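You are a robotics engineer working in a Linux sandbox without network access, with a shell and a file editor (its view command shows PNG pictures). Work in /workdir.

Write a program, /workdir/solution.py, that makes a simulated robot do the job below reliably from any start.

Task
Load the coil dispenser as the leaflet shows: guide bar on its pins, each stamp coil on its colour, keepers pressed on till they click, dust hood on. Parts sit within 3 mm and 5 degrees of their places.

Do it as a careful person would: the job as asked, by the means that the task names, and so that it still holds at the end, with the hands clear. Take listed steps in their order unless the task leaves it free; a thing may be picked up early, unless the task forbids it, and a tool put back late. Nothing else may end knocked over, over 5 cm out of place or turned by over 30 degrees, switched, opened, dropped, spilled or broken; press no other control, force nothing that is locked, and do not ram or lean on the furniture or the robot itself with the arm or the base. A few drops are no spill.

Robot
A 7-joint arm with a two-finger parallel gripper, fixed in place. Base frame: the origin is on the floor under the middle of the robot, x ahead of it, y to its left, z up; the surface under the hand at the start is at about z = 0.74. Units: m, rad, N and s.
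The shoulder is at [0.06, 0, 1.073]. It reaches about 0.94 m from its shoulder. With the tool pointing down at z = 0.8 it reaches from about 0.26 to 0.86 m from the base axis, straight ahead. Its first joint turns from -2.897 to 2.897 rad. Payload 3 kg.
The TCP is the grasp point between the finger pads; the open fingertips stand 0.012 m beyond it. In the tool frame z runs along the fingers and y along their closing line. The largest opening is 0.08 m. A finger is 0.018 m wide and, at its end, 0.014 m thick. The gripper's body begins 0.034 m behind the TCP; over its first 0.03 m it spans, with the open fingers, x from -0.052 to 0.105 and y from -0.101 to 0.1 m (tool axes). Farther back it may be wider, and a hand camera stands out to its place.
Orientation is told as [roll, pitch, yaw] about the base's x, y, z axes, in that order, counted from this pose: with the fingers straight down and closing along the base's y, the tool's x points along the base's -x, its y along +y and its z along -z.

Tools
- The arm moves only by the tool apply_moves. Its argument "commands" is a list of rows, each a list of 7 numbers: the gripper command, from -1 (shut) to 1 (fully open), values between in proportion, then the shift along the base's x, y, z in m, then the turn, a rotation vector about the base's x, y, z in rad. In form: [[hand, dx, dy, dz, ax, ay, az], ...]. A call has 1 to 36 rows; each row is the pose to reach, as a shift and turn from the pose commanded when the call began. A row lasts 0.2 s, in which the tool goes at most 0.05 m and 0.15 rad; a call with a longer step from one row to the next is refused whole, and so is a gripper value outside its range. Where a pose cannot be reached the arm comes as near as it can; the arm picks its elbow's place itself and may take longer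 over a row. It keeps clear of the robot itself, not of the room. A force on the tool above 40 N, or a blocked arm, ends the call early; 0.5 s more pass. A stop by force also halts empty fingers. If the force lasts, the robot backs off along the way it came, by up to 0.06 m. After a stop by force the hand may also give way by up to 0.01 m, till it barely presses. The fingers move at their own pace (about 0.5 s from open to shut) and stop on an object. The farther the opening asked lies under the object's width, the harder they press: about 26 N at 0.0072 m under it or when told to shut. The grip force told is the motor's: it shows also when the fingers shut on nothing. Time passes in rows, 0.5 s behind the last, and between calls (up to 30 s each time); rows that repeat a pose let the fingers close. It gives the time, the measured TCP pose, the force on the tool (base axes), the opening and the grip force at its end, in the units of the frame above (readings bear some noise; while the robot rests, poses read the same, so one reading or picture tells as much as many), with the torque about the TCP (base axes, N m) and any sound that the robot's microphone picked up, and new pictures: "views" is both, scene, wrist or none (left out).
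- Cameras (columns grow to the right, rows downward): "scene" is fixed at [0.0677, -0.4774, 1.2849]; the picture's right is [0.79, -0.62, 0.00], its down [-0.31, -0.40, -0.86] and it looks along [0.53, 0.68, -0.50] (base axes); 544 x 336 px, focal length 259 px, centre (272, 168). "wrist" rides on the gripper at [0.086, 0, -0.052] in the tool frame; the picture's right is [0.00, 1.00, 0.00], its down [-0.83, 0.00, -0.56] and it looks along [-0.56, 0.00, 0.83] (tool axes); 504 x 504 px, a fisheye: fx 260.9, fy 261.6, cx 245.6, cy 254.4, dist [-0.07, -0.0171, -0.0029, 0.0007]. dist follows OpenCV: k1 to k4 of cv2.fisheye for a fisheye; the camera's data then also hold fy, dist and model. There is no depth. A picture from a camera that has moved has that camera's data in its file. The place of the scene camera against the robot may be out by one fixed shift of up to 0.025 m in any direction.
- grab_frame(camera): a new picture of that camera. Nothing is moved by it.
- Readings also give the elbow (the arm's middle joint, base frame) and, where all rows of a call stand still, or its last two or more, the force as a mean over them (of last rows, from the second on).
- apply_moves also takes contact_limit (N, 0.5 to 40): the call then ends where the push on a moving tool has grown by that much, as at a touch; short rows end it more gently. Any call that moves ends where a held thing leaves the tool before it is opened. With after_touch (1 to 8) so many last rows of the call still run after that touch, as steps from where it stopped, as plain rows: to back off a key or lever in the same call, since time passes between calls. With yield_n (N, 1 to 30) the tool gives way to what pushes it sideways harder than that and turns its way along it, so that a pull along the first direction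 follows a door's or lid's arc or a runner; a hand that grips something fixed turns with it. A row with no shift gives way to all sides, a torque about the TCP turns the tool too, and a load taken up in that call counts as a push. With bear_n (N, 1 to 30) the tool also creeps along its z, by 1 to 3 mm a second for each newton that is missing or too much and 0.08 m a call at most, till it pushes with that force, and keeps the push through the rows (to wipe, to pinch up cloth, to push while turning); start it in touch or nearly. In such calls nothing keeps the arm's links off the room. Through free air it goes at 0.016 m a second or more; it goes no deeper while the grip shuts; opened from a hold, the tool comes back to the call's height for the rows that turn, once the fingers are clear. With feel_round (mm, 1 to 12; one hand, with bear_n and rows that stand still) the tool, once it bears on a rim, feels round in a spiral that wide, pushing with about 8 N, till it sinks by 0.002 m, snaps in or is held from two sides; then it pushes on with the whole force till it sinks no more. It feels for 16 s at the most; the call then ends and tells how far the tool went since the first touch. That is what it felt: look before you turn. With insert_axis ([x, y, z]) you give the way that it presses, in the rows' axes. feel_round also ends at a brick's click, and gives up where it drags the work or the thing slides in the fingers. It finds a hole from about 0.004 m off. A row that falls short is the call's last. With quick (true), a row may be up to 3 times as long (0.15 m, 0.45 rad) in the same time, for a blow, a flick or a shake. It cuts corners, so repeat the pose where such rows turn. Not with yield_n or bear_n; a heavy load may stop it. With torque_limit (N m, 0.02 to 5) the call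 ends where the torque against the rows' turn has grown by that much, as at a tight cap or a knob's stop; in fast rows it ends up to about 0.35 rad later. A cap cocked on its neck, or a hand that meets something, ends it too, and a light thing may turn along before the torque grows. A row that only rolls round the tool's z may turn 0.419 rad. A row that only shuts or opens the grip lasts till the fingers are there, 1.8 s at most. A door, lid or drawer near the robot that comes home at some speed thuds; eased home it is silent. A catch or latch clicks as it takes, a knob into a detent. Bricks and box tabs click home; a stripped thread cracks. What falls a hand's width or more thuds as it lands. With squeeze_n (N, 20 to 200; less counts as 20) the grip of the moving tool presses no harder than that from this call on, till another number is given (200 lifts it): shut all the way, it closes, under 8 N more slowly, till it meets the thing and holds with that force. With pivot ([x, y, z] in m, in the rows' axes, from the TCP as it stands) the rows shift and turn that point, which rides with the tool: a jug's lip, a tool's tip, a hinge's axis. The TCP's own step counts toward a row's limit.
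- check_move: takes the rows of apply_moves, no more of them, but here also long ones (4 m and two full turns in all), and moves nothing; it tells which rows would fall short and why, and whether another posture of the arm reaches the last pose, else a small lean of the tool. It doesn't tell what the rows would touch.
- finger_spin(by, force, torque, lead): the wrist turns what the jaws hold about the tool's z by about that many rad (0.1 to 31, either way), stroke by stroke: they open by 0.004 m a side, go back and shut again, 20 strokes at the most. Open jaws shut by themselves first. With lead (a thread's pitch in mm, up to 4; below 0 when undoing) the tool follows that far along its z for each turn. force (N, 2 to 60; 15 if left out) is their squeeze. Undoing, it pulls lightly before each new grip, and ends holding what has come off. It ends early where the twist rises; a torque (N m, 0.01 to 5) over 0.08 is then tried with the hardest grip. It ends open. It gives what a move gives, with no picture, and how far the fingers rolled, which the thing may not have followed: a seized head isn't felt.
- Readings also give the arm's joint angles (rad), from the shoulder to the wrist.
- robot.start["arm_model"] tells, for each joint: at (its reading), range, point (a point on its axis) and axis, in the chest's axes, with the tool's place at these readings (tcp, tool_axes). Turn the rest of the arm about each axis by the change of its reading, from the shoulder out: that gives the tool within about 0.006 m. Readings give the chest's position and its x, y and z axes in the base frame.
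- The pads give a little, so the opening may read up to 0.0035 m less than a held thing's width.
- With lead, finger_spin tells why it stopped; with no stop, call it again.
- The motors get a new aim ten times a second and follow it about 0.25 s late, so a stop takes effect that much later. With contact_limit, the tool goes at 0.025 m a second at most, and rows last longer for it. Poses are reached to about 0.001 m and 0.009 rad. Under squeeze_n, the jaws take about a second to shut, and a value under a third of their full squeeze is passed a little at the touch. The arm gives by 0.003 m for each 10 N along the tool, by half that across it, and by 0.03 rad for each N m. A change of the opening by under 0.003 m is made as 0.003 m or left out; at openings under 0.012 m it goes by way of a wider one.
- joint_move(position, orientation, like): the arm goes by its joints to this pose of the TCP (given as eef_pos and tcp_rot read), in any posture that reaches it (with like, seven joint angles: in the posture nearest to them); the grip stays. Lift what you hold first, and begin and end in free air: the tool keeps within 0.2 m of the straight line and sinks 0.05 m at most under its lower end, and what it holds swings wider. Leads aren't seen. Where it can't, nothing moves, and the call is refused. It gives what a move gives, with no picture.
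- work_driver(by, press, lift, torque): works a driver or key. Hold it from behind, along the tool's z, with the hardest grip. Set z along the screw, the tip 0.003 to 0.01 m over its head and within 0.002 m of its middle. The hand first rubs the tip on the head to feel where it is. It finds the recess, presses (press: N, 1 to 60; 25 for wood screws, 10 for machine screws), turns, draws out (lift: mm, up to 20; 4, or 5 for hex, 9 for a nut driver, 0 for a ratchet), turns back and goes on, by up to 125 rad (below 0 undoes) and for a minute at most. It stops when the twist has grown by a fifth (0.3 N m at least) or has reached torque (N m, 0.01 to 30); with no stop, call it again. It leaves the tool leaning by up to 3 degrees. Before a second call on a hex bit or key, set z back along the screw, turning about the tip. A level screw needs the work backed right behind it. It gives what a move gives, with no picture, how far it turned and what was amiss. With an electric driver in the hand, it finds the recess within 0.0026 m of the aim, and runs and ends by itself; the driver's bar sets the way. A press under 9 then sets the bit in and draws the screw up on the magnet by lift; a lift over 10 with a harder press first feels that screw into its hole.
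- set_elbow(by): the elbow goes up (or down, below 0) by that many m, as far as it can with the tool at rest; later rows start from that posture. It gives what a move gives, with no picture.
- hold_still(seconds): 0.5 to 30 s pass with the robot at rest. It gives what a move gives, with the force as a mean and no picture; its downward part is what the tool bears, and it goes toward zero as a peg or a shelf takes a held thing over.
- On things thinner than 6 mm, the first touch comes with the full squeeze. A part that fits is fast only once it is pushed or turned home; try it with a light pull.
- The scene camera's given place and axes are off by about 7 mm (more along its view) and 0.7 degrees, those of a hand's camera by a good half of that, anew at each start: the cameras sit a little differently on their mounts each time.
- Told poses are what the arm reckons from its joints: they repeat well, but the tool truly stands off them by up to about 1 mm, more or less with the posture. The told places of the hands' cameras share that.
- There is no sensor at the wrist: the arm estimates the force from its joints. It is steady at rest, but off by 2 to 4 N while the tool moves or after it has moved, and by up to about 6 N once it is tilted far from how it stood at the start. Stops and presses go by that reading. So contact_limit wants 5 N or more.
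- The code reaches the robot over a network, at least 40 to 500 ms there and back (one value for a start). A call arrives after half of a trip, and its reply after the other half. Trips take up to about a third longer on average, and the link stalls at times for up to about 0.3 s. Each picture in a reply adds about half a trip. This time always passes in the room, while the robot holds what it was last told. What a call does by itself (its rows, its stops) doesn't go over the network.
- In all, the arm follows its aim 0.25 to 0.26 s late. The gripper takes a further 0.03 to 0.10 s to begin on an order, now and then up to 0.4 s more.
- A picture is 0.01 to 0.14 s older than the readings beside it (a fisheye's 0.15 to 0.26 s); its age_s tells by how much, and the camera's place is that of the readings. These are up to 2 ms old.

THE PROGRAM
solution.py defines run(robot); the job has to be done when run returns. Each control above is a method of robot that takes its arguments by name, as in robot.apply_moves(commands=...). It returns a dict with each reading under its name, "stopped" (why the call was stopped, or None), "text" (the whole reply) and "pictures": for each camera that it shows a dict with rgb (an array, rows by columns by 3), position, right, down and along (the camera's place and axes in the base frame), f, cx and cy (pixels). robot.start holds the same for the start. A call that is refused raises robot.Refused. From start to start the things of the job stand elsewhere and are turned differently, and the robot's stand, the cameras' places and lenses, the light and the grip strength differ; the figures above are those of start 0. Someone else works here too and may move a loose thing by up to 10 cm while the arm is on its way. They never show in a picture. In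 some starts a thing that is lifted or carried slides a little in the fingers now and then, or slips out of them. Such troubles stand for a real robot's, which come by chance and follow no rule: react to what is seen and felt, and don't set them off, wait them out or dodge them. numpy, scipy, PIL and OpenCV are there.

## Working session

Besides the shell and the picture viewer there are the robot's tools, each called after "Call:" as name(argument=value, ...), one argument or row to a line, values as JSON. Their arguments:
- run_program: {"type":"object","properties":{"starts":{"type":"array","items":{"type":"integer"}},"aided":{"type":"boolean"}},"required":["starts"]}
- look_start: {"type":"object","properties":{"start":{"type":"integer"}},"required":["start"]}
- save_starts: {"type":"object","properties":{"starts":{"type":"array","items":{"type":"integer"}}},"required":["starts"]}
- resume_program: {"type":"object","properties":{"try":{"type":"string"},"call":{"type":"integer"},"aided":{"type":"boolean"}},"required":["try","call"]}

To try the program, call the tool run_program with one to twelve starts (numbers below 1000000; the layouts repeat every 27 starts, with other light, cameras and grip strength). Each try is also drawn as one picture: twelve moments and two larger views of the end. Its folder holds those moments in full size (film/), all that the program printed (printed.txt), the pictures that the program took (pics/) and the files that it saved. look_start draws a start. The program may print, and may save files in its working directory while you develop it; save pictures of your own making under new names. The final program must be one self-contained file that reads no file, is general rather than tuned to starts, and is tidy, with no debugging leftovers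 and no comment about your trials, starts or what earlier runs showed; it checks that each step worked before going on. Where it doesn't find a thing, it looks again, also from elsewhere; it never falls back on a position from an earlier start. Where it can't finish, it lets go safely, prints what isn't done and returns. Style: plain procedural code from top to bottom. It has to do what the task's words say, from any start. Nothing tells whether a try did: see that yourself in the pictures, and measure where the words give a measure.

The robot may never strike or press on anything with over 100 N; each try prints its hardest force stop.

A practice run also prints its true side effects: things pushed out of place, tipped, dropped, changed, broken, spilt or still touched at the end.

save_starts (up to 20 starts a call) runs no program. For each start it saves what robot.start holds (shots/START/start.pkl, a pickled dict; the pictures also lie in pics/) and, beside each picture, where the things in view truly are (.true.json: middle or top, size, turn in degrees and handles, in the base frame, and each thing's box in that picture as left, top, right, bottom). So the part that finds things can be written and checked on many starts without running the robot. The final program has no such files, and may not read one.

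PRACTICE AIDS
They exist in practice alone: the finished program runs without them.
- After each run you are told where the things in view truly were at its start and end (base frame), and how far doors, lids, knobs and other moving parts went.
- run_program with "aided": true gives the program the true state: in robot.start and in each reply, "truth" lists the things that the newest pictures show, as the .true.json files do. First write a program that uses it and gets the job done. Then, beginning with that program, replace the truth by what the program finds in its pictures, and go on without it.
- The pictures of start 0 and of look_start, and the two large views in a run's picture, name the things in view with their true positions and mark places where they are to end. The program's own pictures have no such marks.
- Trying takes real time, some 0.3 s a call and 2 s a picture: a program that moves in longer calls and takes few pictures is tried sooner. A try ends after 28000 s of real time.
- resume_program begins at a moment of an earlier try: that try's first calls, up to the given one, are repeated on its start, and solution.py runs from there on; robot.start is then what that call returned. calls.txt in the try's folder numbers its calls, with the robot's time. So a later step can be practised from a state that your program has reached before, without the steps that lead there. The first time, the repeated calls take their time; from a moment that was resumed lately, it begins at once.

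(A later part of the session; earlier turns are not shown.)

```bash
cd /workdir && cat src/a_geometry.py src/b_camera.py
```

```text
"""Load the coil dispenser: guide bar, three stamp coils, three keepers, dust hood.

Every thing is a dict of simple solids with a place p and axes R. The same solids serve to
fit its edges in the wrist camera's pictures and to keep the hand clear of it.
"""
from itertools import product

import cv2
import numpy as np
from scipy.spatial.transform import Rotation

TABLE = 0.74
UP = np.array([0.0, 0.0, 1.0])
SHOULDER = np.array([0.06, 0.0, 1.073])
FINGERS_DOWN = np.diag([-1.0, 1.0, -1.0])


# ---------------------------------------------------------------- shapes

def box(x, y, half_x, half_y, low, high, edges='', skin='opaque'):
    """A solid, given in mm. edges names those that show well: t(op), f(oot), s(ides).
    Its skin is opaque, clear, or the lining of a clear solid."""
    return {'middle': np.array([x, y, (low + high) / 2]) / 1000, 'edges': edges, 'skin': skin,
            'half': np.array([half_x, half_y, (high - low) / 2]) / 1000, 'round': False}


def cylinder(x, y, radius, low, high, edges=''):
    return dict(box(x, y, radius, radius, low, high, edges), round=True)


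SPINDLE_X = {'red': -58, 'blue': 0, 'green': 58}
SHAPES = {
    'base': [box(0, 0, 101, 43, 0, 10.3, 't'), box(0, 0, 90.3, 31.75, 10, 18, 't')]
    + [cylinder(x, 8, 20, 18, 18, 't') for x in SPINDLE_X.values()]
    + [cylinder(x, 8, 4.7, 18, 51) for x in SPINDLE_X.values()]
    + [cylinder(x, 8, 3.7, 51, 52, 't') for x in SPINDLE_X.values()]
    + [cylinder(x, -24, 2.25, 18, 32) for x in (-72, 72)],
    'bar': [box(0, 0, 82, 6, 0, 10, 'tf')] + [cylinder(x, 0, 2.7, 10, 10, 't') for x in (-72, 72)],
    'coil': [cylinder(0, 0, 22, 0, 24.5, 'ts'), cylinder(0, 0, 22, 2.1, 2.1, 't'), cylinder(0, 0, 5.25, 24.5, 24.5, 't')],
    'keeper': [cylinder(0, 0, 11, 0, 12, 'tfs')],
    'hood': [box(0, 0, 95, 37, 0, 50, 'tfs', 'clear'), box(0, 0, 92, 34, 0, 47, 'tfs', 'lining'),
             cylinder(0, 0, 10.8, 54, 67.7, 'tfs')],
    'leaflet': [box(0, 0, 0, 210, 0, 304, 'tfs'), box(40, 0, 40, 210, -5, 304)],
    'wall': [box(0, 200, 2000, 200, -100, 1000), box(0, 0, 2000, 55, 295, 335)],
    'table': [box(0, 0, 2000, 2000, -100, 0)],
}


def hand_solids(opening):
    """The gripper, its camera and the wrist, in the tool's frame."""
    solids = [box(0, 0, 20, 101, -100, -39), box(0, 0, 20, 92, -40, -34), box(0, 0, 31, 60, -100, -36),
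              box(-40, 0, 12, 25, -100, -45), box(68, 0, 37, 20, -100, -43),
              cylinder(0, 0, 50, -150, -100), cylinder(0, 0, 65, -270, -150)]
    for side in (-1, 1):
        solids += [box(0, side * (500 * opening + 7), 9, 7, -8, 12),
                   box(0, side * (500 * opening + 13), 10.5, 13, -35, -8)]
    return solids


def turn(vector):
    return cv2.Rodrigues(np.array(vector, float))[0]


def heading(vector):
    return np.arctan2(vector[1], vector[0])


def level(angle):
    """The level unit vector with this heading."""
    return np.array([np.cos(angle), np.sin(angle), 0.0])


def wrap(angle, period=2 * np.pi):
    return (angle + period / 2) % period - period / 2


def new_thing(kind, place, yaw=0.0):
    """A thing of this kind that stands on the table."""
    return {'kind': kind, 'solids': SHAPES[kind], 'p': np.array([place[0], place[1], TABLE]), 'R': turn(yaw * UP)}


def standing(thing):
    """The thing set level on the table."""
    return dict(thing, p=np.array([*thing['p'][:2], TABLE]), R=turn(heading(thing['R'][:, 0]) * UP))


def to_world(thing, points):
    return points @ thing['R'].T + thing['p']


def to_local(thing, points):
    return (points - thing['p']) @ thing['R']


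def attached(parent, thing):
    """A thing that is given in the parent's frame, in the world's."""
    return dict(thing, p=to_world(parent, thing['p']), R=parent['R'] @ thing['R'])


def relative(parent, thing):
    return dict(thing, p=to_local(parent, thing['p']), R=parent['R'].T @ thing['R'])


def distance(thing, points):
    """How far each point lies outside the thing; below 0 within it."""
    local, nearest = to_local(thing, points), np.inf
    for solid in thing['solids']:
        q = abs(local - solid['middle'])
        if solid['round']:
            q = np.stack([np.hypot(q[..., 0], q[..., 1]), q[..., 2]], -1) - solid['half'][1:]
        else:
            q = q - solid['half']
        nearest = np.minimum(nearest, np.linalg.norm(np.maximum(q, 0), axis=-1) + np.minimum(q.max(-1), 0))
    return nearest


def blocks(solid, eye, points):
    """Which of the points the solid hides from the eye."""
    start, ray, half = points - solid['middle'], eye - points + 1e-9, solid['half'] - 3e-4
    if half.min() < 0.001:
        return np.zeros(len(points), bool)
    enter = ((-np.sign(ray) * half - start) / ray).max(1)
    leave = ((np.sign(ray) * half - start) / ray).min(1)
    if solid['round']:
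        square, along = (ray[:, :2] ** 2).sum(1), (start * ray)[:, :2].sum(1)
        root = np.sqrt(np.maximum(along ** 2 - square * ((start[:, :2] ** 2).sum(1) - half[0] ** 2), 0))
        enter, leave = np.maximum(enter, (-along - root) / square), np.minimum(leave, (root - along) / square)
    return (enter < leave) & (leave > 0) & (enter < 1)


def outline(solid, eye):
    """Points on the solid's marked edges as seen from the eye, with the edges' directions."""
    middle, half = solid['middle'], solid['half']
    if solid['round']:
        angles = np.linspace(0, 2 * np.pi, int(12 + 1200 * half[0]), endpoint=False)
        rim = np.c_[np.cos(angles), np.sin(angles), 0 * angles] * half
        sight = eye - middle
        spread = np.arccos(min(1.0, half[0] / np.hypot(*sight[:2])))
        uprights = [level(heading(sight) + side * spread) * half for side in (-1, 1)]
        rim_along = np.cross(UP, rim) / half[0]
    else:
        uprights = np.array([[1, 1, 0], [-1, 1, 0], [-1, -1, 0], [1, -1, 0]]) * half
        pieces = [strip(a, b) for a, b in zip(uprights, np.roll(uprights, 1, 0)) if np.any(a != b)]
        rim, rim_along = map(np.vstack, zip(*pieces))
    top = half * UP
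    edges = {'t': [(rim + top, rim_along)], 'f': [(rim - top, rim_along)],
             's': [strip(point - top, point + top) for point in uprights if half[2] > 0]}
    points, along = map(np.vstack, zip(*[edge for mark in solid['edges'] for edge in edges[mark]]))
    points = points + middle
    seen = ~blocks(solid, 2 * points - eye if solid['skin'] == 'lining' else eye, points)
    return points[seen], along[seen]


def strip(a, b):
    length = np.linalg.norm(b - a)
    count = int(min(4 + 150 * length, 30))
    return a + np.outer((np.arange(count) + 0.5) / count, b - a), np.tile((b - a) / length, (count, 1))


# ---------------------------------------------------------------- cameras and edge fits

CAMERA_PLACE = np.array([0.0864, 0.0, -0.0519])
CAMERA_AXES = np.array([[0.0, 1.0, 0.0], [-0.82679, 0.0, -0.56252], [-0.56252, 0.0, 0.82679]]).T

# How far a fit may move a thing: along its x, y, z (m), then about them (rad).
ON_TABLE = np.array([0.004, 0.004, 0.0004, 0.0005, 0.0005, 0.04])
MOUNT_ERROR = np.array([0.004, 0.004, 0.004, 0.007, 0.007, 0.007])


def make_view(reading, mount, name='wrist'):
    """A picture with its camera's pose; mount corrects the wrist camera's seat on the hand."""
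    view = dict(reading['pictures'][name])
    view['image'] = cv2.GaussianBlur(view['rgb'].astype(np.float32), (0, 0), 0.6)
    view['image'] *= 120 / max(np.median(view['image'][100:-100, 100:-100]), 20)
    axes = Rotation.from_matrix(np.array([view['right'], view['down'], view['along']]).T).as_matrix()
    view['camera'] = {'p': np.array(view['position']), 'R': axes}
    if name == 'wrist':
        body = [solid for solid in hand_solids(reading['width']) if solid['middle'][0] < 0.05]
        body = [dict(solid, half=solid['half'] + 0.002) for solid in body if not solid['round']]
        view['hand'] = {'solids': body, 'p': np.array(reading['eef_pos']), 'R': axes @ CAMERA_AXES.T}
        view['camera'] = wrist_camera(view['hand'], mount)
    return view


def wrist_camera(hand, mount):
    return {'p': to_world(hand, CAMERA_PLACE + mount[:3]), 'R': hand['R'] @ turn(mount[3:]) @ CAMERA_AXES}


def project(view, points, camera=None):
    local = to_local(camera or view['camera'], points)
    if 'dist' in view:
        radius = np.hypot(local[..., 0], local[..., 1]) + 1e-12
        angle = np.minimum(np.arctan2(radius, local[..., 2]), 1.4)
        scale = angle * np.polyval([*view['dist'][::-1], 1], angle ** 2) / radius
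    else:
        scale = 1 / np.maximum(local[..., 2], 1e-3)
    return local[..., :2] * scale[..., None] * [view['f'], view.get('fy', view['f'])] + [view['cx'], view['cy']]


def in_sight(view, points, things=()):
    """Which points the picture shows, with the hand and these things in the way."""
    middle = np.array(view['rgb'].shape[1::-1]) / 2
    offset = (project(view, points) - middle) / (middle - 10)
    if 'hand' not in view:
        return abs(offset).max(1) < 1
    seen = np.linalg.norm(offset, axis=1) < 1
    for thing in [view['hand'], *things]:
        eye, local = to_local(thing, view['camera']['p']), to_local(thing, points)
        for solid in thing['solids']:
            if solid['skin'] == 'opaque':
                seen &= ~blocks(solid, eye, local)
    return seen


def sample(image, pixels):
    pixels = pixels.astype(np.float32)
    return cv2.remap(image, pixels[..., 0], pixels[..., 1], cv2.INTER_CUBIC, borderMode=cv2.BORDER_REPLICATE)


def moved(thing, step):
    """The thing after a small shift and turn in its own axes."""
    return dict(thing, p=to_world(thing, step[:3]), R=thing['R'] @ turn(step[3:6]))


def edge_profiles(view, thing, others, reach, mount):
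    """For each edge point in sight: the edge strength across it, pixel by half pixel, and how
    far it would move that way for a step of the thing (and of the camera's mount)."""
    eye = to_local(thing, view['camera']['p'])
    points, along = map(np.vstack, zip(*[outline(solid, eye) for solid in thing['solids'] if solid['edges']]))
    seen = in_sight(view, to_world(thing, points), [thing, *others])
    points, along = points[seen], along[seen]
    offsets = np.arange(-reach - 1, reach + 1.1, 0.5)
    if not len(points):
        return np.zeros((0, len(offsets) - 2)), np.zeros((0, 6 if mount is None else 12))
    pixels = project(view, to_world(thing, points))
    along = project(view, to_world(thing, points + 1e-4 * along)) - pixels
    along /= np.linalg.norm(along, axis=1, keepdims=True)
    across = along[:, ::-1] * [1, -1]
    lines = pixels[:, None] + offsets[:, None] * across[:, None]
    colours = sum(sample(view['image'], lines + side * along[:, None]) for side in (-1, 0, 1)) / 3
    shifted = [project(view, to_world(moved(thing, step), points)) for step in 1e-5 * np.eye(6)]
    if mount is not None:
        shifted += [project(view, to_world(thing, points), wrist_camera(view['hand'], mount + step))
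                    for step in 1e-5 * np.eye(6)]
    slopes = ((np.array(shifted) - pixels) * across).sum(2).T / 1e-5
    return np.linalg.norm(colours[:, 2:] - colours[:, :-2], axis=2), slopes


def best_step(strength, slopes, spread):
    """Search widely for the step that lays the most edge points on edges."""
    random = np.random.default_rng(0)
    middle, rows = strength.shape[1] // 2, np.arange(len(strength))
    worth = np.maximum(strength - np.median(strength, axis=1, keepdims=True), 0)
    worth = (worth / (worth + 8)).astype(np.float32)
    best = np.zeros(len(spread))
    for shrink in (1, 0.5, 0.25, 0.12, 0.06):
        steps = best + shrink * spread * np.vstack([0 * best, random.normal(size=(400, len(spread)))])
        blur = np.clip(0.35 * shrink * np.median(np.linalg.norm(slopes * spread, axis=1)), 0.5, 6)
        smooth = cv2.GaussianBlur(worth, (0, 0), 2 * blur, sigmaY=0.01)
        columns = np.clip(np.rint(middle + 2 * steps @ slopes.T), 0, 2 * middle).astype(int)
        best = steps[np.argmax(smooth[rows, columns].mean(1) - 0.002 * ((steps / spread) ** 2).sum(1))]
    return best


def nearest_edges(strength, reach):
    """The offset and strength of the likeliest edge on each profile."""
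    offsets = (np.arange(strength.shape[1]) - strength.shape[1] // 2)[1:-1] / 2
    before, at, after = strength[:, :-2], strength[:, 1:-1], strength[:, 2:]
    peaks = at * ((at > before) & (at >= after))
    pick = np.arange(len(at)), np.argmax(peaks * np.exp(-0.5 * (offsets / reach) ** 2), axis=1)
    between = 0.25 * (before - after) / np.minimum(before - 2 * at + after, -1e-6)
    return offsets[pick[1]] + np.clip(between[pick], -0.5, 0.5), peaks[pick]


def fit(thing, views, others=(), spread=ON_TABLE, mount=None):
    """Move the thing till its edges lie on those in the views; its 'match' is the share that
    then does. With mount, the wrist camera's seat is fitted too and changed in place."""
    spread = spread if mount is None else np.r_[spread, MOUNT_ERROR]
    total = np.zeros(len(spread))
    for reach in (30, 3, 2.5, 2, 2):
        profiles = [edge_profiles(view, thing, others, reach, mount) for view in views]
        strength, slopes = map(np.vstack, zip(*profiles))
        if len(strength) < 15:
            return dict(thing, match=0.0, points=len(strength))
        if reach == 30:
            step = best_step(strength, slopes, spread)
        else:
            offsets, peaks = nearest_edges(strength, reach)
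            step = 0 * total
            for _ in range(4):
                weights = np.clip(peaks / 10, 0, 1) ** 2 / (1 + ((offsets - slopes @ step) / (0.3 * reach)) ** 2)
                step = np.linalg.solve(slopes.T * weights @ slopes + np.diag(spread ** -2),
                                       slopes.T * weights @ offsets - total / spread ** 2)
        total += step
        thing = moved(thing, step)
        if mount is not None:
            mount += step[6:]
            for view in views:
                view['camera'] = wrist_camera(view['hand'], mount)
    agree = np.exp(-0.5 * (offsets - slopes @ step) ** 2) * np.clip((peaks - 2) / 5, 0, 1)
    return dict(thing, match=agree.mean(), points=len(agree))
```

```bash
cd /workdir && cat src/c_detect.py src/d_plan.py
```

```text
# ---------------------------------------------------------------- finding things

# Weights on log red, green and blue that make each colour stand out from the table.
COLOURS = {'red': (0.7, -0.7, 0.0), 'blue': (-1.0, -0.3, 1.3), 'green': (-1.0, 2.0, -1.0),
           'cream': (1.3, 0.35, -0.65), 'black': (-0.2, -0.2, -0.2), 'paper': (2.0, 0.3, -1.7), 'plaster': (1.0, 0.4, -0.4)}
LEAST_SCORE = {'base': 0.2, 'bar': 0.42, 'coil': 0.15, 'keeper': 0.22, 'hood': 0.2}
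LEAST_MATCH = {'base': 0.55, 'bar': 0.65, 'coil': 0.6, 'keeper': 0.55, 'hood': 0.5}


def top_view(view, middle, height, half, cell):
    """The level plane at this height above the table, seen from straight above: the places of
    its cells, their log colours, and which of them the picture shows."""
    ticks = np.arange(-half, half, cell)
    places = np.dstack([*np.meshgrid(ticks + middle[0], ticks + middle[1]), np.full((len(ticks),) * 2, TABLE + height)])
    colours = np.log(np.maximum(sample(view['image'], project(view, places)), 0) + 8)
    return places, colours, shown(view, places)


def shown(view, places, things=(), margin=0.0):
    """Which places of a top view are in sight and at least the margin away from the things."""
    points = places[1::3, 1::3].reshape(-1, 3)
    seen = in_sight(view, points, things)
    for thing in things:
        seen &= distance(thing, points) > margin
    return cv2.resize(seen.astype(np.float32).reshape(len(places[1::3]), -1), places.shape[:2])


def within_reach(places):
    return abs(np.linalg.norm((places - SHOULDER)[..., :2], axis=-1) - 0.625) < 0.325


def ring_kernel(inner, outer, cell):
    ticks = np.arange(-int(outer / cell), int(outer / cell) + 1) * cell
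    radius = np.hypot(*np.meshgrid(ticks, ticks))
    return ((radius >= inner) & (radius <= outer)).astype(np.float32)


def ring_mean(image, inner, outer, cell):
    kernel = ring_kernel(inner, outer, cell)
    return cv2.filter2D(image, -1, kernel / kernel.sum())


def line_mean(image, yaw, length, cell):
    half = round(length / 2 / cell)
    ends = [tuple(round(half + side * half * v) for v in level(yaw)[:2]) for side in (-1, 1)]
    kernel = cv2.line(np.zeros((2 * half + 1,) * 2, np.float32), *ends, 1)
    return cv2.filter2D(image, -1, kernel / kernel.sum(), borderType=cv2.BORDER_CONSTANT)


def shifted(image, cells):
    """The image read this many cells (x, y) further on."""
    return cv2.warpAffine(image, np.float32([[1, 0, -cells[0]], [0, 1, -cells[1]]]), image.shape[::-1])


def peaks_of(score, count, least):
    """Indices of the highest local peaks of a score map."""
    rows, columns = np.nonzero((score >= cv2.dilate(score, np.ones((9, 9)))) & (score > least))
    return [(rows[k], columns[k]) for k in np.argsort(-score[rows, columns])[:count]]


def guess_base(view, middle, half, height=0.022):
    """Places where a red, a blue and a green disc lie in a row at this height."""
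    cell = 0.003
    places, colours, seen = top_view(view, middle, height, half, cell)
    discs = {}
    for name in SPINDLE_X:
        tint = colours @ np.float32(COLOURS[name])
        discs[name] = (ring_mean(tint, 0.008, 0.018, cell) - ring_mean(tint, 0.025, 0.034, cell)) * seen
    yaws = np.radians(np.arange(0, 360, 4))
    scores = np.array([np.cbrt(np.prod([np.maximum(shifted(discs[name], x / 1000 / cell * level(yaw)), 0)
                                        for name, x in SPINDLE_X.items()], axis=0)) for yaw in yaws])
    guesses = []
    for at in peaks_of(scores.max(0), 4, 0.05):
        yaw = yaws[np.argmax(scores[:, at[0], at[1]])]
        guesses.append(dict(new_thing('base', places[at] - 0.008 * level(yaw + np.pi / 2), yaw), score=scores.max(0)[at]))
    return guesses


def guess_round(view, middle, half, kind, colour, others):
    """Places where a spot of the colour and size of a coil, a keeper or the hood's knob lies."""
    solid = SHAPES[kind][-1 if kind == 'hood' else 0]
    radius, cell = solid['half'][0], 0.002
    places, colours, seen = top_view(view, middle, solid['middle'][2], half, cell)
    tint = colours @ np.float32(COLOURS[colour])
    rim = radius + 2 * solid['half'][2]
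    around = cv2.GaussianBlur(tint, (0, 0), 0.25 * radius / cell)
    around = cv2.dilate(around, ring_kernel(rim, rim + cell, cell).astype(np.uint8))
    score = ring_mean(tint, 0, radius, cell) - (around + ring_mean(tint, rim, rim + 0.006, cell)) / 2
    score = cv2.GaussianBlur(np.maximum(score, 0), (0, 0), 0.4 * radius / cell) * seen * within_reach(places)
    others = [swollen(thing, 0.005) for thing in others]
    return [dict(new_thing(kind, places[at]), score=score[at]) for at in peaks_of(score, 60, 0.12)
            if in_sight(view, places[at][None], others)[0]]


def guess_bar(view, middle, half, others):
    """Places where a thin strip of the bar's length stands out from the table on both sides."""
    cell = 0.003
    places, colours, seen = top_view(view, middle, 0.006, half, cell)
    grey = np.clip(45 * colours.mean(2), 0, 255)
    strips = abs(grey - cv2.medianBlur(grey.astype(np.uint8), 17) - 0.5)
    strips = strips / (strips + 3) * shown(view, places, others, 0.015)
    strips = cv2.GaussianBlur(strips, (0, 0), 1.2)
    yaws, scores = np.radians(np.arange(0, 180, 4)), []
    for yaw in yaws:
        along = line_mean(strips, yaw, 0.164, cell)
        beside = [shifted(along, side * 0.024 / cell * level(yaw + np.pi / 2)) for side in (-1, 1)]
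        scores.append(along - (beside[0] + beside[1]) / 2)
    score = np.max(scores, axis=0) * seen * within_reach(places)
    return [dict(new_thing('bar', places[at], yaws[np.argmax([one[at] for one in scores])]), score=score[at])
            for at in peaks_of(score, 4, 0.12)]


def guess_borders(views, middle, colour, length, headings):
    """Straight lines of this length across which the table gives way to the colour, going
    along one of the headings: the middle of each, and that heading."""
    cell, slopes, count = 0.004, 0, 0
    for view in views:
        places, colours, seen = top_view(view, middle, 0, 0.6, cell)
        tint = cv2.GaussianBlur(colours @ np.float32(COLOURS[colour]), (0, 0), 1.2)
        slopes = slopes + np.dstack([cv2.Sobel(tint, -1, 1, 0), cv2.Sobel(tint, -1, 0, 1)]) / 8 * seen[..., None]
        count = count + seen
    slopes = (slopes / np.maximum(count, 1)[..., None]).astype(np.float32)
    size = np.linalg.norm(slopes, axis=2) + 0.01
    scores = np.array([line_mean(slopes @ np.float32(level(yaw)[:2]) / size, yaw + np.pi / 2, length, cell) for yaw in headings])
    return [(places[at], headings[np.argmax(scores[:, at[0], at[1]])]) for at in peaks_of(scores.max(0), 8, 0.4)]


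def find_leaflet(views, azimuth):
    """The leaflet, which leans back by 30 degrees behind the parts."""
    feet = guess_borders(views, 0.5 * level(azimuth), 'paper', 0.42, azimuth + np.radians(np.arange(-36, 37, 1.5)))
    found = []
    for aside in (0, 0.05, -0.05, 0.1, -0.1):
        for place, yaw in feet:
            leaflet = moved(new_thing('leaflet', place, yaw), np.array([-0.006, aside, 0.0045, 0, np.pi / 6, 0]))
            leaflet = fit(leaflet, views, spread=np.array([0.006, 0.02, 0.004, 0.015, 0.01, 0.03]))
            found.append(fit(leaflet, views, spread=np.array([0.003, 0.01, 0.002, 0.005, 0.01, 0.01])))
            if found[-1]['match'] > 0.85:
                return found[-1]
    return best_of(found, 0.72)


def find_wall(views, facing):
    """The wall along the table's left edge, with its window sill."""
    lines = guess_borders(views, 0.6 * level(facing), 'plaster', 0.6, facing + np.radians(np.arange(80, 101)))
    return new_thing('wall', lines[0][0], lines[0][1] - np.pi / 2) if lines else None


def find_clutter(views, middle):
    """Places on the table that no view shows bare."""
    bare = False
    for view in views:
        places, colours, seen = top_view(view, middle, 0, 0.5, 0.005)
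        colours = np.clip(45 * colours, 0, 255)
        marks = abs(colours - cv2.medianBlur(colours.astype(np.uint8), 31)).max(2)
        bare = bare | ((marks < 7) & (seen > 0.5))
    return places[~bare & within_reach(places)]


def best_of(things, least):
    return max((thing for thing in things if thing['match'] > least), key=lambda thing: thing['match'], default=None)


def swollen(thing, margin):
    return {'p': thing['p'], 'R': thing['R'], 'solids': [dict(solid, half=solid['half'] + margin) for solid in thing['solids']]}


def kind_of(name):
    return name.split()[-1]


def find(name, views, others, middle, half, mounted=()):
    """Search the views for the named thing within half of middle; the base may have mounted solids
    on it. Gives None if nothing fits."""
    kind, guesses = kind_of(name), []
    for view in views:
        if kind == 'base':
            for height in (0.022, 0.04) if mounted else (0.022,):
                guesses += [dict(base, solids=[*base['solids'], *mounted]) for base in guess_base(view, middle, half, height)]
        elif kind == 'bar':
            guesses += guess_bar(view, middle, half, others)
        else:
            colour = {'keeper': 'cream', 'hood': 'black'}.get(kind, name.split()[0])
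            guesses += guess_round(view, middle, half, kind, colour, others)
    found, tried = [], []
    for guess in sorted(guesses, key=lambda guess: -guess['score']):
        if guess['score'] < LEAST_SCORE[kind] or len(tried) == 14 or best_of(found, LEAST_MATCH[kind] + 0.17):
            break
        if all(np.linalg.norm(guess['p'] - place) > 0.012 for place in tried):
            tried.append(guess['p'])
            if kind == 'hood':
                turned = [dict(guess, R=turn(yaw * UP)) for yaw in np.radians(np.arange(0, 180, 10))]
                guess = max(turned, key=lambda hood: outline_strength(hood, views, others))
            found.append(fit(fit(guess, views, others, ON_TABLE * [1.5, 1.5, 1, 1, 1, 2]), views, others))
    return best_of(found, LEAST_MATCH[kind])


def is_sound(thing):
    return thing['match'] > LEAST_MATCH[thing['kind']]


def outline_strength(thing, views, others):
    strength = np.vstack([edge_profiles(view, thing, others, 5, None)[0] for view in views])
    return np.minimum(strength.max(1), 12).sum() / max(len(strength), 1)


# ---------------------------------------------------------------- planning
# A pose of the hand is [x, y, z, lean about x, lean about y, yaw].

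GRIP_WIDTH = {'bar': 0.012, 'coil': 0.044, 'keeper': 0.022, 'hood': 0.0216}
GRIP_HEIGHT = {'bar': 0.0075, 'coil': 0.017, 'keeper': 0.0075, 'hood': 0.06}
SEAT_HEIGHT = {'bar': 0.018, 'coil': 0.018, 'keeper': 0.043, 'hood': 0.0103}
FIXED = ('leaflet', 'wall')
FINGER_PLAY = 0.0045
LIFT = 0.085
AMPLE_ROOM, LEAST_ROOM = 0.014, 0.002
WRIST_MIDDLE = np.pi / 4


def frame(pose):
    return {'p': pose[:3], 'R': turn([*pose[3:5], 0]) @ turn(pose[5] * UP) @ FINGERS_DOWN}


def pose_of(place, axes):
    """The pose of a hand with this place and these axes, its yaw counted as the wrist can turn."""
    lean = np.cross(axes[:, 2], UP)
    lean *= np.arccos(np.clip(-axes[2, 2], -1, 1)) / max(np.linalg.norm(lean), 1e-9)
    middle = heading(place - SHOULDER) + WRIST_MIDDLE
    return np.r_[place, lean[:2], middle + wrap(heading(-turn(-lean) @ axes[:, 0]) - middle)]


def pose_for(held, target):
    """The pose that brings the held part to where the target stands."""
    axes = target['R'] @ held['R'].T
    return pose_of(target['p'] - axes @ held['p'], axes)


def raised(pose, height):
    return pose + [0, 0, height, 0, 0, 0]


def between(start, goal, step, angle):
    """Evenly spaced poses after the start, up to the goal."""
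    change = goal - start
    count = int(max(np.linalg.norm(change[:3]) / step, (np.hypot(*change[3:5]) + abs(change[5])) / angle)) + 1
    return [start + change * k / count for k in range(1, count + 1)]


def wrist_turn(pose):
    return pose[5] - heading(pose[:3] - SHOULDER) - WRIST_MIDDLE


def reachable(pose):
    """Whether the arm holds this pose with its elbow up and its joints inside their ranges."""
    azimuth = heading(pose[:3] - SHOULDER)
    out, aside, up = turn(-azimuth * UP) @ frame(pose)['R'][:, 2]
    pitch = np.arctan2(out, -up)
    wrist_out = np.hypot(*(pose[:3] - SHOULDER)[:2]) - 0.207 * out - 0.088 * np.cos(pitch)
    wrist_up = pose[2] - SHOULDER[2] - 0.207 * up - 0.088 * np.sin(pitch)
    span = np.linalg.norm([wrist_out, wrist_up, 0.207 * aside])
    if not 0.2 < span < 0.714:
        return False
    forearm = np.arctan2(wrist_up, wrist_out) - np.arccos((span ** 2 + 0.3928 ** 2 - 0.3266 ** 2) / (2 * span * 0.3928))
    bend = np.pi / 2 + forearm - 0.21 - pitch
    swivel = np.arctan2(abs(aside), abs(np.sin(bend)) + 0.02)
    return bend > -0.48 and swivel < 0.9 and abs(wrist_turn(pose)) < 2.7 - swivel


def surface(solids, spacing):
    """Points all over the solids, sparser far from the origin."""
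    points = []
    for solid in solids:
        counts = 2 + (2 * solid['half'] / (spacing + 0.1 * abs(solid['middle'][2]))).astype(int)
        grid = np.stack(np.meshgrid(*[np.linspace(-1, 1, count) for count in counts]), -1).reshape(-1, 3)
        grid = grid[abs(grid).max(1) == 1]
        if solid['round']:
            grid[:, :2] /= np.maximum(np.hypot(grid[:, 0], grid[:, 1]), 1)[:, None]
        points.append(solid['middle'] + grid * solid['half'])
    return np.vstack(points)


def hand_points(opening, held=None):
    points = surface(hand_solids(opening), 0.005)
    return points if held is None else np.vstack([points, to_world(held, surface(held['solids'], 0.006))])


def room(pose, points, obstacles):
    """The least gap between these points of the hand and the obstacles; -1 out of reach."""
    if not reachable(pose):
        return -1.0
    points = to_world(frame(pose), points)
    low = points[points[:, 2] < TABLE + 0.09]
    gaps = [distance(thing, points if thing['kind'] in FIXED else low) for thing in obstacles]
    return min([gap.min(initial=1.0) for gap in gaps], default=1.0)


def best_choice(choices, room_of):
    """Of (cost, choice) pairs the choice with the most room for its cost; None if none fits."""
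    best, most = None, -np.inf
    for cost, choice in sorted(choices, key=lambda pair: pair[0]):
        if AMPLE_ROOM - cost <= most:
            break
        gap = min(room_of(choice), AMPLE_ROOM)
        if gap > LEAST_ROOM and gap - cost > most:
            best, most = choice, gap - cost
    return best


def opening_for(kind):
    return GRIP_WIDTH[kind] + 2 * FINGER_PLAY


def grasp_choices(part, now):
    """Ways to take the part, each with a cost. To keep off a neighbour the hand may pitch, roll,
    or stand aside with the fingers wide, which then draw the part in. Only a final grasp will do
    for mounting it; after any other the part is set down in the open and taken anew."""
    kind, axis, snug = part['kind'], heading(part['R'][:, 0]), opening_for(part['kind'])
    stances = [(snug, 0, 0)] + [(opening, side, 0) for opening in (0.04, 0.06, 0.08) for side in (-1, 1) if opening > snug]
    if kind == 'bar':
        stances += [(opening, side, side * 0.0065 / (opening + 0.014)) for opening in (snug, 0.04, 0.06, 0.08) for side in (-1, 1)]
        ways = list(product((axis, axis + np.pi), (0, 0.12, -0.12), (0.029, -0.029, 0, 0.05, -0.05, 0.071, -0.071), (0, 10, -10, 20, -20)))
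    else:
        ways = list(product(axis + np.radians(np.arange(0, 360, 10)), [0], [0], (0, 10, -10, 20, -20, 28, -28, 35, 42, 48)))
    for opening, side, roll in stances:
        tips, aside = surface(hand_solids(opening)[-4:], 1.0), side * (opening - snug) / 2
        for yaw, skew, along, pitch in ways:
            pitched = turn([0, np.radians(pitch), 0]) @ FINGERS_DOWN
            axes = turn((yaw + skew) * UP) @ turn([roll, 0, 0]) @ pitched
            contact = part['p'] + along * level(yaw) + GRIP_HEIGHT[kind] * UP
            place = contact - 0.007 * axes[:, 2] - aside * level(yaw + skew + np.pi / 2)
            place[2] = max(place[2], TABLE + (0.0005 if roll else 0.0025) - (tips @ axes[2]).min())
            foot = [-along, 0, TABLE - place[2]] + 0.007 * pitched[:, 2] * [1, 0, 0]
            held = dict(part, p=foot @ pitched, R=pitched.T @ turn((axis - yaw) * UP * (kind == 'hood')))
            final = roll == pitch == 0 and (kind != 'bar' or abs(along) == 0.029)
            pose = pose_of(place, axes)
            cost = 0.007 * (not final) + 0.0001 * abs(pitch) + 0.02 * abs(roll) + 0.01 * abs(skew) + 0.15 * abs(aside)
            cost += 0.02 * abs(along - 0.029) if kind == 'bar' else 0.003 * abs(np.sin(yaw - axis)) * (kind == 'hood')
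            yield cost + 0.0005 * abs(pose[5] - now[5]), {'pose': pose, 'opening': opening, 'held': held, 'final': final}


def plan_grasp(part, obstacles, now):
    hands, skin, beneath = {}, surface(part['solids'], 0.01), [part, new_thing('table', (0, 0))]

    def room_of(grasp):
        if grasp['opening'] not in hands:
            hands[grasp['opening']] = hand_points(grasp['opening'])
        pose, points = grasp['pose'], hands[grasp['opening']]
        gap = room(pose, points, obstacles)
        if gap > LEAST_ROOM:
            gap = min(gap, room(pose, points[points[:, 2] < -0.03], beneath), room(raised(pose, LIFT), points, obstacles),
                      room(pose, to_world(grasp['held'], skin), obstacles) + 0.008)
        return gap

    return best_choice(grasp_choices(part, now), room_of)


def seat_of(name):
    """The place of the named part in the base's frame."""
    kind = kind_of(name)
    x, y = {'bar': (0, -24), 'hood': (0, 0)}.get(kind) or (SPINDLE_X[name.split()[0]], 8)
    return {'kind': kind, 'solids': SHAPES[kind], 'p': np.array([x / 1000, y / 1000, SEAT_HEIGHT[kind]]), 'R': np.eye(3)}


def plan_seat(name, held, base, obstacles, now):
    """The pose that seats the held part; the fingers close across the base, one way or the other."""
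    seat = attached(base, seat_of(name))
    poses = [pose_for(held, dict(seat, R=seat['R'] @ turn(yaw * UP))) for yaw in (0, np.pi)]
    points = hand_points(opening_for(held['kind']))
    return best_choice([(0.001 * abs(pose[5] - now[5]), pose) for pose in poses],
                       lambda pose: min(room(pose, points, obstacles), room(raised(pose, 0.06), points, obstacles)))


def plan_set_down(held, obstacles, clutter, now):
    """A pose that stands the held part on bare table, well away from everything else."""
    part = attached(frame(now), held)
    azimuth, axis = heading(part['p'] - SHOULDER), heading(part['R'][:, 0])
    points, skin = hand_points(opening_for(held['kind'])), surface(held['solids'], 0.01)
    spots = []
    for reach, aside, yaw in product(np.arange(0.38, 0.76, 0.03), np.arange(-0.7, 0.71, 0.05), (0, 0.6, -0.6, 1.5, -1.5)):
        spot = new_thing(held['kind'], SHOULDER + reach * level(azimuth + aside), axis + aside + yaw)
        spots.append((0.02 * np.linalg.norm(spot['p'] - part['p']) + 0.002 * abs(yaw), spot))

    def room_of(spot):
        pose = pose_for(held, spot)
        if not reachable(pose) or distance(spot, clutter).min(initial=1.0) < 0.02:
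            return -1.0
        gap = min(distance(thing, to_world(spot, skin)).min() - (0.08 if thing['kind'] in FIXED else 0.025) for thing in obstacles)
        return gap if gap < LEAST_ROOM else min(gap, room(pose, points, obstacles), room(raised(pose, LIFT), points, obstacles))

    spot = best_choice(spots, room_of)
    return None if spot is None else pose_for(held, spot)


def plan_path(start, goal, points, obstacles, azimuth):
    """Poses to pass on the way to the goal: straight there, or drawn back and up for the turn."""
    def drawn_back(pose, share):
        hub = np.r_[0.52 * level(azimuth)[:2], max(pose[2], 0.9), 0, 0, pose[5]]
        return pose + share * (hub - pose)

    def room_of(path):
        poses = [pose for a, b in zip([start] + path, path) for pose in between(a, b, 0.02, 0.15)]
        return min([room(pose, points, obstacles) for pose in poses if np.linalg.norm(pose - start) > 0.01], default=1.0)

    paths = [(0.0, [goal])]
    for first, last in product((0, 0.25, 0.5, 1), repeat=2):
        paths.append((0.001 + 0.002 * (first + last), [drawn_back(start, first), drawn_back(goal, last), goal]))
    return best_choice(paths, room_of)


def lookout(azimuth, reach, height, yaw, pitch=-0.2):
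    """A pose to look at the table from."""
    axes = turn((azimuth + yaw) * UP) @ turn([0, pitch, 0]) @ FINGERS_DOWN
    return pose_of(reach * level(azimuth) + height * UP, axes)
```

```bash
cd /workdir && cat src/e_move.py src/f_job.py dbg.py build.sh
```

```text
# ---------------------------------------------------------------- moving
# job holds what is known: the last reading and pose, the things by name, the part in the hand.
# A step that goes wrong raises RuntimeError.

def note(job, reading):
    axes = Rotation.from_euler('xyz', reading['tcp_rot']).as_matrix() @ FINGERS_DOWN
    job.update(reading=reading, pose=pose_of(np.array(reading['eef_pos']), axes))
    job['clicked'] = job['clicked'] or 'snap' in str(reading.get('heard'))


def send(job, poses, **options):
    """Run the poses as one call. Gives whether it ran to its end. Rows count from the pose last
    aimed at, which is taken from the readings anew when a call ends somewhere else."""
    aim = frame(job['aim'])
    rows = [[job['opening'] / 0.04 - 1, *(pose[:3] - aim['p']), *Rotation.from_matrix(frame(pose)['R'] @ aim['R'].T).as_rotvec()]
            for pose in poses]
    note(job, job['robot'].apply_moves(commands=np.array(rows).tolist(), **options))
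    arrived = not job['reading']['stopped'] and misfit(job['pose'], poses[-1]) < 0.002
    job['aim'] = poses[-1] + 0.2 * (job['pose'] - poses[-1]) if arrived else job['pose']
    if job['held'] and job['reading']['width'] < GRIP_WIDTH[job['held']['kind']] / 2:
        job['held'] = None
        raise RuntimeError('it slipped out of the fingers')
    return not job['reading']['stopped']


def go(job, goal, step=0.04, **options):
    """Move straight to the goal. Gives whether nothing stopped the hand."""
    poses = between(job['aim'], goal, step, 0.13)
    for _ in range(len(poses) // 20 + 1):
        if not send(job, poses[:20], **options):
            return False
        if len(poses) <= 20:
            break
        poses = between(job['aim'], goal, step, 0.13)
    return True


def misfit(pose, other):
    """How far two poses are apart, with a turn counted at the ends of the parts."""
    return np.linalg.norm((pose - other) * [1, 1, 1, 0.06, 0.06, 0.06])


def travel(job, goal):
    points = hand_points(max(job['opening'], job['reading']['width']), job['held'])
    path = plan_path(job['pose'], goal, points, things_but(job), job['azimuth'])
    if path is None:
        raise RuntimeError('there is no free way for the hand')
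    for pose in path:
        if misfit(job['aim'], pose) > 0.0003 and not go(job, pose):
            raise RuntimeError('the hand was stopped on its way')


def rise(job):
    """Go straight up till the hand and its load are above all the parts."""
    lowest = to_world(frame(job['pose']), hand_points(job['reading']['width'], job['held']))[:, 2].min()
    if lowest < TABLE + LIFT - 0.005 and not go(job, raised(job['aim'], TABLE + LIFT - lowest), step=0.025):
        raise RuntimeError('the hand was stopped on its way up')


def lower(job, goal, force=8):
    """Go down gently, a little past the goal unless something is touched first. Gives how far
    above the goal the hand is then."""
    go(job, raised(goal, -0.0015), step=0.005, contact_limit=force)
    return job['pose'][2] - goal[2]


def set_fingers(job, opening):
    job['opening'] = opening
    send(job, [job['aim']])


def let_go(job):
    """Open just enough and lift the hand away. Gives the part as it was left."""
    part, job['held'] = in_hand(job)[0], None
    set_fingers(job, opening_for(part['kind']))
    rise(job)
    return part


def look(job):
    send(job, [job['aim']], views='wrist')
    return make_view(job['reading'], job['mount'])


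def things_but(job, name=None):
    return [thing for other, thing in job['things'].items() if other != name]


def in_hand(job):
    return [attached(frame(job['pose']), job['held'])] if job['held'] else []


# ---------------------------------------------------------------- getting to know the table

PARTS = ['bar', 'red coil', 'blue coil', 'green coil', 'red keeper', 'blue keeper', 'green keeper', 'hood']
SURVEY = [(0, 0.6, 0.96, -0.9, -0.15), (0, 0.6, 0.96, 0, -0.15), (0, 0.6, 0.96, 0.9, -0.15),
          (0, 0.48, 1.0, 0.7, -0.3), (0, 0.48, 1.0, -0.7, -0.3)]


def find_base(job):
    """Find the base in the first pictures, or else by turning the hand where it stands."""
    start = job['pose']
    views = [make_view(job['reading'], job['mount'], name) for name in ('wrist', 'scene')]
    for yaw in (0, 0.7, 1.4, -0.7, -1.4, None):
        for view in views:
            base = find('base', [view], [], (0.45, 0), 0.7)
            if base and base['match'] > 0.68:
                job['things']['base'], job['azimuth'] = base, heading(base['p'])
                return
        if yaw is None:
            raise RuntimeError('the base is not to be seen')
        go(job, np.r_[lookout(heading(start), 0.36, start[2], 0)[:3], job['pose'][3:]])
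        go(job, lookout(heading(start), 0.36, start[2], yaw, -0.3))
        views = [look(job)]


def calibrate(job):
    """Look at the base from several sides to learn how the camera sits on the hand."""
    go(job, np.r_[lookout(job['azimuth'], 0.42, job['pose'][2], 0)[:3], job['pose'][3:]])
    go(job, lookout(job['azimuth'], 0.48, 1.0, 0))
    base, views = job['things']['base'], []
    for back, height, yaw in 4 * [(0.08, 0.9, 0), (0, 0.88, -1.3), (0.05, 0.85, -1.3), (0, 0.85, 0), (0, 0.85, 1.3), (0.07, 0.88, 1.3)]:
        if not go(job, lookout(heading(base['p']), min(np.hypot(*base['p'][:2]), 0.76) - back, height, yaw, 0)):
            raise RuntimeError('the hand was stopped on its way')
        views = views[-5:] + [look(job)]
        before, base = base, max(guess_base(views[-1], base['p'], 0.2), key=lambda guess: guess['score'], default=base)
        if np.linalg.norm(base['p'] - before['p']) > 0.025:
            views = views[-1:]
        if len(views) == 6:
            for _ in range(2):
                base = fit(base, views, mount=job['mount'])
            if base['match'] > 0.68:
                job['things']['base'], job['azimuth'] = base, heading(base['p'])
                return views
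    raise RuntimeError('the base does not look as the leaflet shows it')


def look_from(job, stands):
    """Views from those of the stands that the hand can get to."""
    views = []
    for aside, *stand in stands:
        pose = lookout(job['azimuth'] + aside, *stand)
        if room(pose, hand_points(0.08, job['held']), things_but(job)) > AMPLE_ROOM:
            travel(job, pose)
            views.append(look(job))
    return views


def search(job, name, views, middle, half):
    """Note the named thing's place if the views show it. Gives whether they do."""
    found = find(name, views, things_but(job, name) + in_hand(job), middle, half, job['mounted'])
    if found:
        job['things'][name] = standing(found)
    return bool(found)


def survey(job):
    """Find the leaflet, the wall, the parts and the bare table."""
    above = calibrate(job)
    views, things, middle = look_from(job, SURVEY), job['things'], 0.62 * level(job['azimuth'])
    leaflet = find_leaflet(views, job['azimuth'])
    if leaflet is None:
        views += look_from(job, [(0, 0.55, 1.05, yaw, -0.4) for yaw in (-0.5, 0, 0.5)])
        leaflet = find_leaflet(views[-3:], job['azimuth'])
    if leaflet is None:
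        raise RuntimeError('the leaflet is not to be seen')
    things['leaflet'] = leaflet
    wall = find_wall(views, heading(leaflet['R'][:, 0]))
    if wall:
        things['wall'] = wall
    for name in sorted(PARTS, key=lambda name: ['coil', 'hood', 'keeper', 'bar'].index(kind_of(name))):
        if not search(job, name, views, middle, 0.5):
            search(job, name, above, things['base']['p'], 0.3)
    job['clutter'] = find_clutter(views, middle)
    for name in PARTS:
        if name not in things:
            locate(job, name)


def locate(job, name):
    """Look for a thing from one place after another, beginning where the hand is."""
    aside, reach = heading(job['pose']) - job['azimuth'], np.clip(np.hypot(*job['pose'][:2]) - 0.05, 0.42, 0.7)
    for aside, reach in [(aside, reach), (0.3, 0.68), (0, 0.7), (-0.3, 0.68), (0, 0.55), (0.45, 0.5), (-0.45, 0.5), (0, 0.4)]:
        views = look_from(job, [(aside, reach, 0.94, yaw) for yaw in (0.8, 0, -0.8)])
        if views and search(job, name, views, (reach + 0.05) * level(job['azimuth'] + aside), 0.35):
            return
    raise RuntimeError(f'the {name} is not to be seen')


def track(job, name, view):
    """Bring a thing's place up to date. Gives whether the view shows it."""
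    thing = job['things'][name]
    seen = fit(thing, [view], things_but(job, name) + in_hand(job))
    if is_sound(seen):
        job['things'][name] = standing(seen)
    return is_sound(seen) or search(job, name, [view], thing['p'], 0.18)


# ---------------------------------------------------------------- handling the parts

# How far a part may have slid in the fingers, along and about its own axes.
IN_HAND = {'bar': np.array([0.003, 0.0004, 0.002, 0.02, 0.03, 0.008]),
           'coil': np.array([0.002, 0.0004, 0.002, 0.005, 0.04, 0.001]),
           'keeper': np.array([0.002, 0.0004, 0.001, 0.005, 0.03, 0.001]),
           'hood': np.array([0.002, 0.002, 0.002, 0.03, 0.03, 0.03])}
ENTRY_HEIGHT = {'bar': 0.038, 'coil': 0.058, 'keeper': 0.058, 'hood': 0.062}


def hover(job, name):
    """Bring the open hand over the part, and see that it and its neighbours still lie as thought.
    Gives the grasp."""
    things, steady = job['things'], False
    for _ in range(6):
        if name not in things:
            locate(job, name)
        grasp = plan_grasp(things[name], things_but(job, name), job['pose'])
        if grasp is None:
            raise RuntimeError('the hand has no room to take it')
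        job['opening'] = grasp['opening']
        travel(job, raised(grasp['pose'], LIFT))
        if steady:
            return grasp
        view, before = look(job), dict(things)
        if not track(job, name, view):
            del things[name]
            continue
        for other, thing in before.items():
            near = distance(thing, grasp['pose'][:3]) < 0.16 and in_sight(view, thing['p'][None])[0]
            if near and other != name and thing['kind'] not in FIXED:
                track(job, other, view)
        steady = all(np.linalg.norm(things[other]['p'] - thing['p']) < 0.008 for other, thing in before.items())
    raise RuntimeError('it is not where it seemed to be')


def pick_up(job, name):
    """Take the part and lift it. Gives whether the grasp will do for mounting it."""
    grasp = hover(job, name)
    go(job, grasp['pose'], step=0.005, contact_limit=9)
    if job['pose'][2] - grasp['pose'][2] > 0.003:
        raise RuntimeError('the hand met something on its way down')
    set_fingers(job, 0)
    if abs(job['reading']['width'] + 0.001 - GRIP_WIDTH[kind_of(name)]) > 0.003:
        set_fingers(job, grasp['opening'])
        raise RuntimeError('the fingers did not close on it properly')
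    job['held'] = grasp['held']
    del job['things'][name]
    rise(job)
    return grasp['final']


def track_held(job, view):
    """Bring the held part's place in the hand up to date."""
    seen = fit(in_hand(job)[0], [view], spread=IN_HAND[job['held']['kind']])
    if seen['match'] < 0.4:
        raise RuntimeError('it has shifted in the fingers')
    job['held'] = relative(frame(job['pose']), seen)


def set_down(job, name):
    """Stand the held part on a free spot of the table."""
    pose = plan_set_down(job['held'], things_but(job), job['clutter'], job['pose'])
    if pose is None:
        raise RuntimeError('there is no free spot to set it down')
    travel(job, raised(pose, LIFT))
    lower(job, pose)
    job['things'][name] = standing(let_go(job))


def line_up(job, name):
    """Bring the held part just over its seat, by eye. Gives the pose that seats it."""
    kind, seat = kind_of(name), None
    high = height = LIFT - SEAT_HEIGHT[kind]
    low = ENTRY_HEIGHT[kind] - SEAT_HEIGHT[kind]
    for _ in range(7):
        before, seat = seat, plan_seat(name, job['held'], job['things']['base'], things_but(job, 'base'), job['pose'])
        if seat is None:
            raise RuntimeError('the hand has no room at the base')
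        change = np.inf if before is None else misfit(seat, before)
        if height == low and change < 0.002:
            go(job, raised(seat, low))
            return seat
        height = low if change < 0.008 else high
        if height == high:
            rise(job)
        travel(job, raised(seat, height))
        view = look(job)
        track_held(job, view)
        if not track(job, 'base', view):
            rise(job)
            locate(job, 'base')
    raise RuntimeError('it could not be lined up with its seat')


def press_home(job):
    """Press the held keeper on, harder by steps, till it clicks."""
    for force in (16, 23, 30):
        if not job['clicked']:
            send(job, [job['aim']] * 8, bear_n=force)
            job['aim'] = raised(job['pose'], -0.0003 * force)
            go(job, job['pose'])
    if not job['clicked']:
        raise RuntimeError('it did not click')


def mount(job, name):
    """Put the held part on its seat, let go and see that it sits there."""
    for _ in range(3):
        seat = line_up(job, name)
        job['clicked'] = False
        if lower(job, seat) < 0.004:
            break
        rise(job)
    else:
        raise RuntimeError('it does not go down onto its seat')
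    if kind_of(name) == 'keeper':
        press_home(job)
    let_go(job)
    if not is_seated(job, name):
        raise RuntimeError('it does not sit in its place')
    place = seat_of(name)
    job['mounted'] += [dict(solid, middle=solid['middle'] + place['p'], edges='') for solid in place['solids']]
    job['things']['base']['solids'] = SHAPES['base'] + job['mounted']


def is_seated(job, name):
    view, base = look(job), job['things']['base']
    place = attached(base, seat_of(name))
    seen = fit(place, [view], [base], ON_TABLE / 2)
    return seen['match'] > 0.4 and np.linalg.norm(seen['p'] - place['p']) < 0.003


def load(job, name):
    """Fetch the part and mount it, beginning anew after a setback."""
    for _ in range(8):
        try:
            rise(job)
            if job['held']:
                set_down(job, name)
            if pick_up(job, name):
                mount(job, name)
                return
        except RuntimeError as setback:
            print(f'{name}: {setback}')
    raise RuntimeError(f'the {name} could not be mounted')


def run(robot):
    job = {'robot': robot, 'opening': 0.08, 'held': None, 'clicked': False,
           'mount': np.zeros(6), 'things': {}, 'mounted': []}
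    note(job, robot.start)
    job['aim'] = job['pose']
    undone = list(PARTS)
    try:
        find_base(job)
        survey(job)
        while undone:
            load(job, undone[0])
            undone.pop(0)
        travel(job, lookout(job['azimuth'], 0.5, 1.0, 0))
    except (RuntimeError, robot.Refused) as trouble:
        print(f'Stopped: {trouble}.')
    print('Not mounted: ' + ', '.join(undone) if undone else 'The dispenser is loaded.')


# ================================================================ development logging
import pickle as _pickle, time as _time, traceback as _tb
_L = {'f': None, 'depth': 0, 'pics': [], 'n': 0, 'job': None, 'fits': []}
np.set_printoptions(precision=1, suppress=True, linewidth=200)
def _log(text):
    if _L['f'] is None: _L['f'] = open('log.txt', 'w')
    _L['f'].write('  ' * _L['depth'] + text + '\n'); _L['f'].flush()
def _ps(p): return '[%.1f %.1f %.1f | %.1f %.1f %.1f]' % (*(1000 * p[:3]), *np.degrees(p[3:]))
def _ts(t): return '%s (%.1f %.1f %.1f) yaw %.1f m%.2f n%d s%.2f' % (t['kind'], *(1000 * t['p']), np.degrees(heading(t['R'][:, 0])), t.get('match', 0), t.get('points', 0), t.get('score', 0))
_note = note
def note(job, reading):
    _note(job, reading); _L['job'] = job
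    if reading.get('pictures'):
        _L['pics'].append({**{k: v for k, v in reading.items() if k != 'pictures'}, 'call': _L['n'], 'mount': job['mount'].copy(), 'held': job['held'],
                           'things': {k: dict(v) for k, v in job['things'].items()},
                           'pictures': {k: {a: b for a, b in v.items() if a != 'rgb'} for k, v in reading['pictures'].items()}})
_send = send
def send(job, poses, **options):
    _L['n'] += 1
    try: return _send(job, poses, **options)
    finally:
        r = job['reading']
        _log('#%d t%.0f %d rows %s -> %s err %.1f F%s w%.1f %s %s %s%s' % (_L['n'], r.get('clock', 0), len(poses), options or '', _ps(job['pose']), 1000 * misfit(job['pose'], poses[-1]),
             np.array(r['contact_force']), 1000 * r['width'], r['stopped'] or '', r.get('heard') or '', 'SHORT ' * ('out of reach' in r['text']), ' pic%d' % (len(_L['pics']) - 1) if 'views' in options else ''))
_fit = fit
def fit(thing, views, others=(), spread=ON_TABLE, mount=None):
    out = _fit(thing, views, others, spread, mount)
    if not _L.get('quiet'):
        d = relative(thing, out)
        _log('fit %s d%s r%s %s' % (_ts(out), 1000 * d['p'], np.degrees(Rotation.from_matrix(d['R']).as_rotvec()), '' if mount is None else 1000 * mount))
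    return out
def _wrap(name, quiet=False, show=None):
    inner = globals()[name]
    def outer(*a, **k):
        t0 = _time.process_time(); label = name + ' ' + ' '.join(x for x in a if isinstance(x, str))
        if not quiet: _log(label)
        was = _L.get('quiet'); _L['quiet'] = was or quiet; _L['depth'] += 1
        try: out = inner(*a, **k)
        except Exception as e:
            _log('!! %r' % e); raise
        finally: _L['depth'] -= 1; _L['quiet'] = was
        if show: _log('%s: %s (%.1fs)' % (label, 'None' if out is None else show(out, *a), _time.process_time() - t0))
        return out
    globals()[name] = outer
for _n in ('find_base', 'calibrate', 'survey', 'locate', 'pick_up', 'set_down', 'line_up', 'press_home', 'mount', 'is_seated', 'load', 'track_held', 'shove'):
    if _n in globals(): _wrap(_n)
_wrap('find', True, lambda o, *a: _ts(o))
_wrap('find_leaflet', True, lambda o, *a: _ts(o)); _wrap('find_wall', True, lambda o, *a: _ts(o))
_wrap('plan_grasp', True, lambda g, part, obs, *a: '%s w%.0f final %s gap %.1f' % (_ps(g['pose']), 1000 * g['opening'], g['final'], 1000 * room(g['pose'], hand_points(g['opening']), obs)))
_wrap('plan_set_down', True, lambda o, *a: _ps(o)); _wrap('plan_seat', True, lambda o, *a: _ps(o))
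_run = run
def run(robot):
    t0 = _time.time()
    try: _run(robot)
    except Exception: print(_tb.format_exc()[-900:])
    _pickle.dump({'pics': _L['pics'], 'clutter': _L['job'].get('clutter')}, open('log.pkl', 'wb'))
    print('calls %d pics %d real %.0fs cpu %.0fs' % (_L['n'], len(_L['pics']), _time.time() - t0, _time.process_time()))
#!/bin/bash
# usage: build.sh [dbg]  -> sol.py (clean) and solution.py (clean, or with logging appended)
cd /workdir; cat src/[a-z]_*.py > sol.py
if [ "$1" = dbg ]; then cat sol.py dbg.py > solution.py; elif [ "$1" = final ]; then cp sol.py solution.py; fi
```

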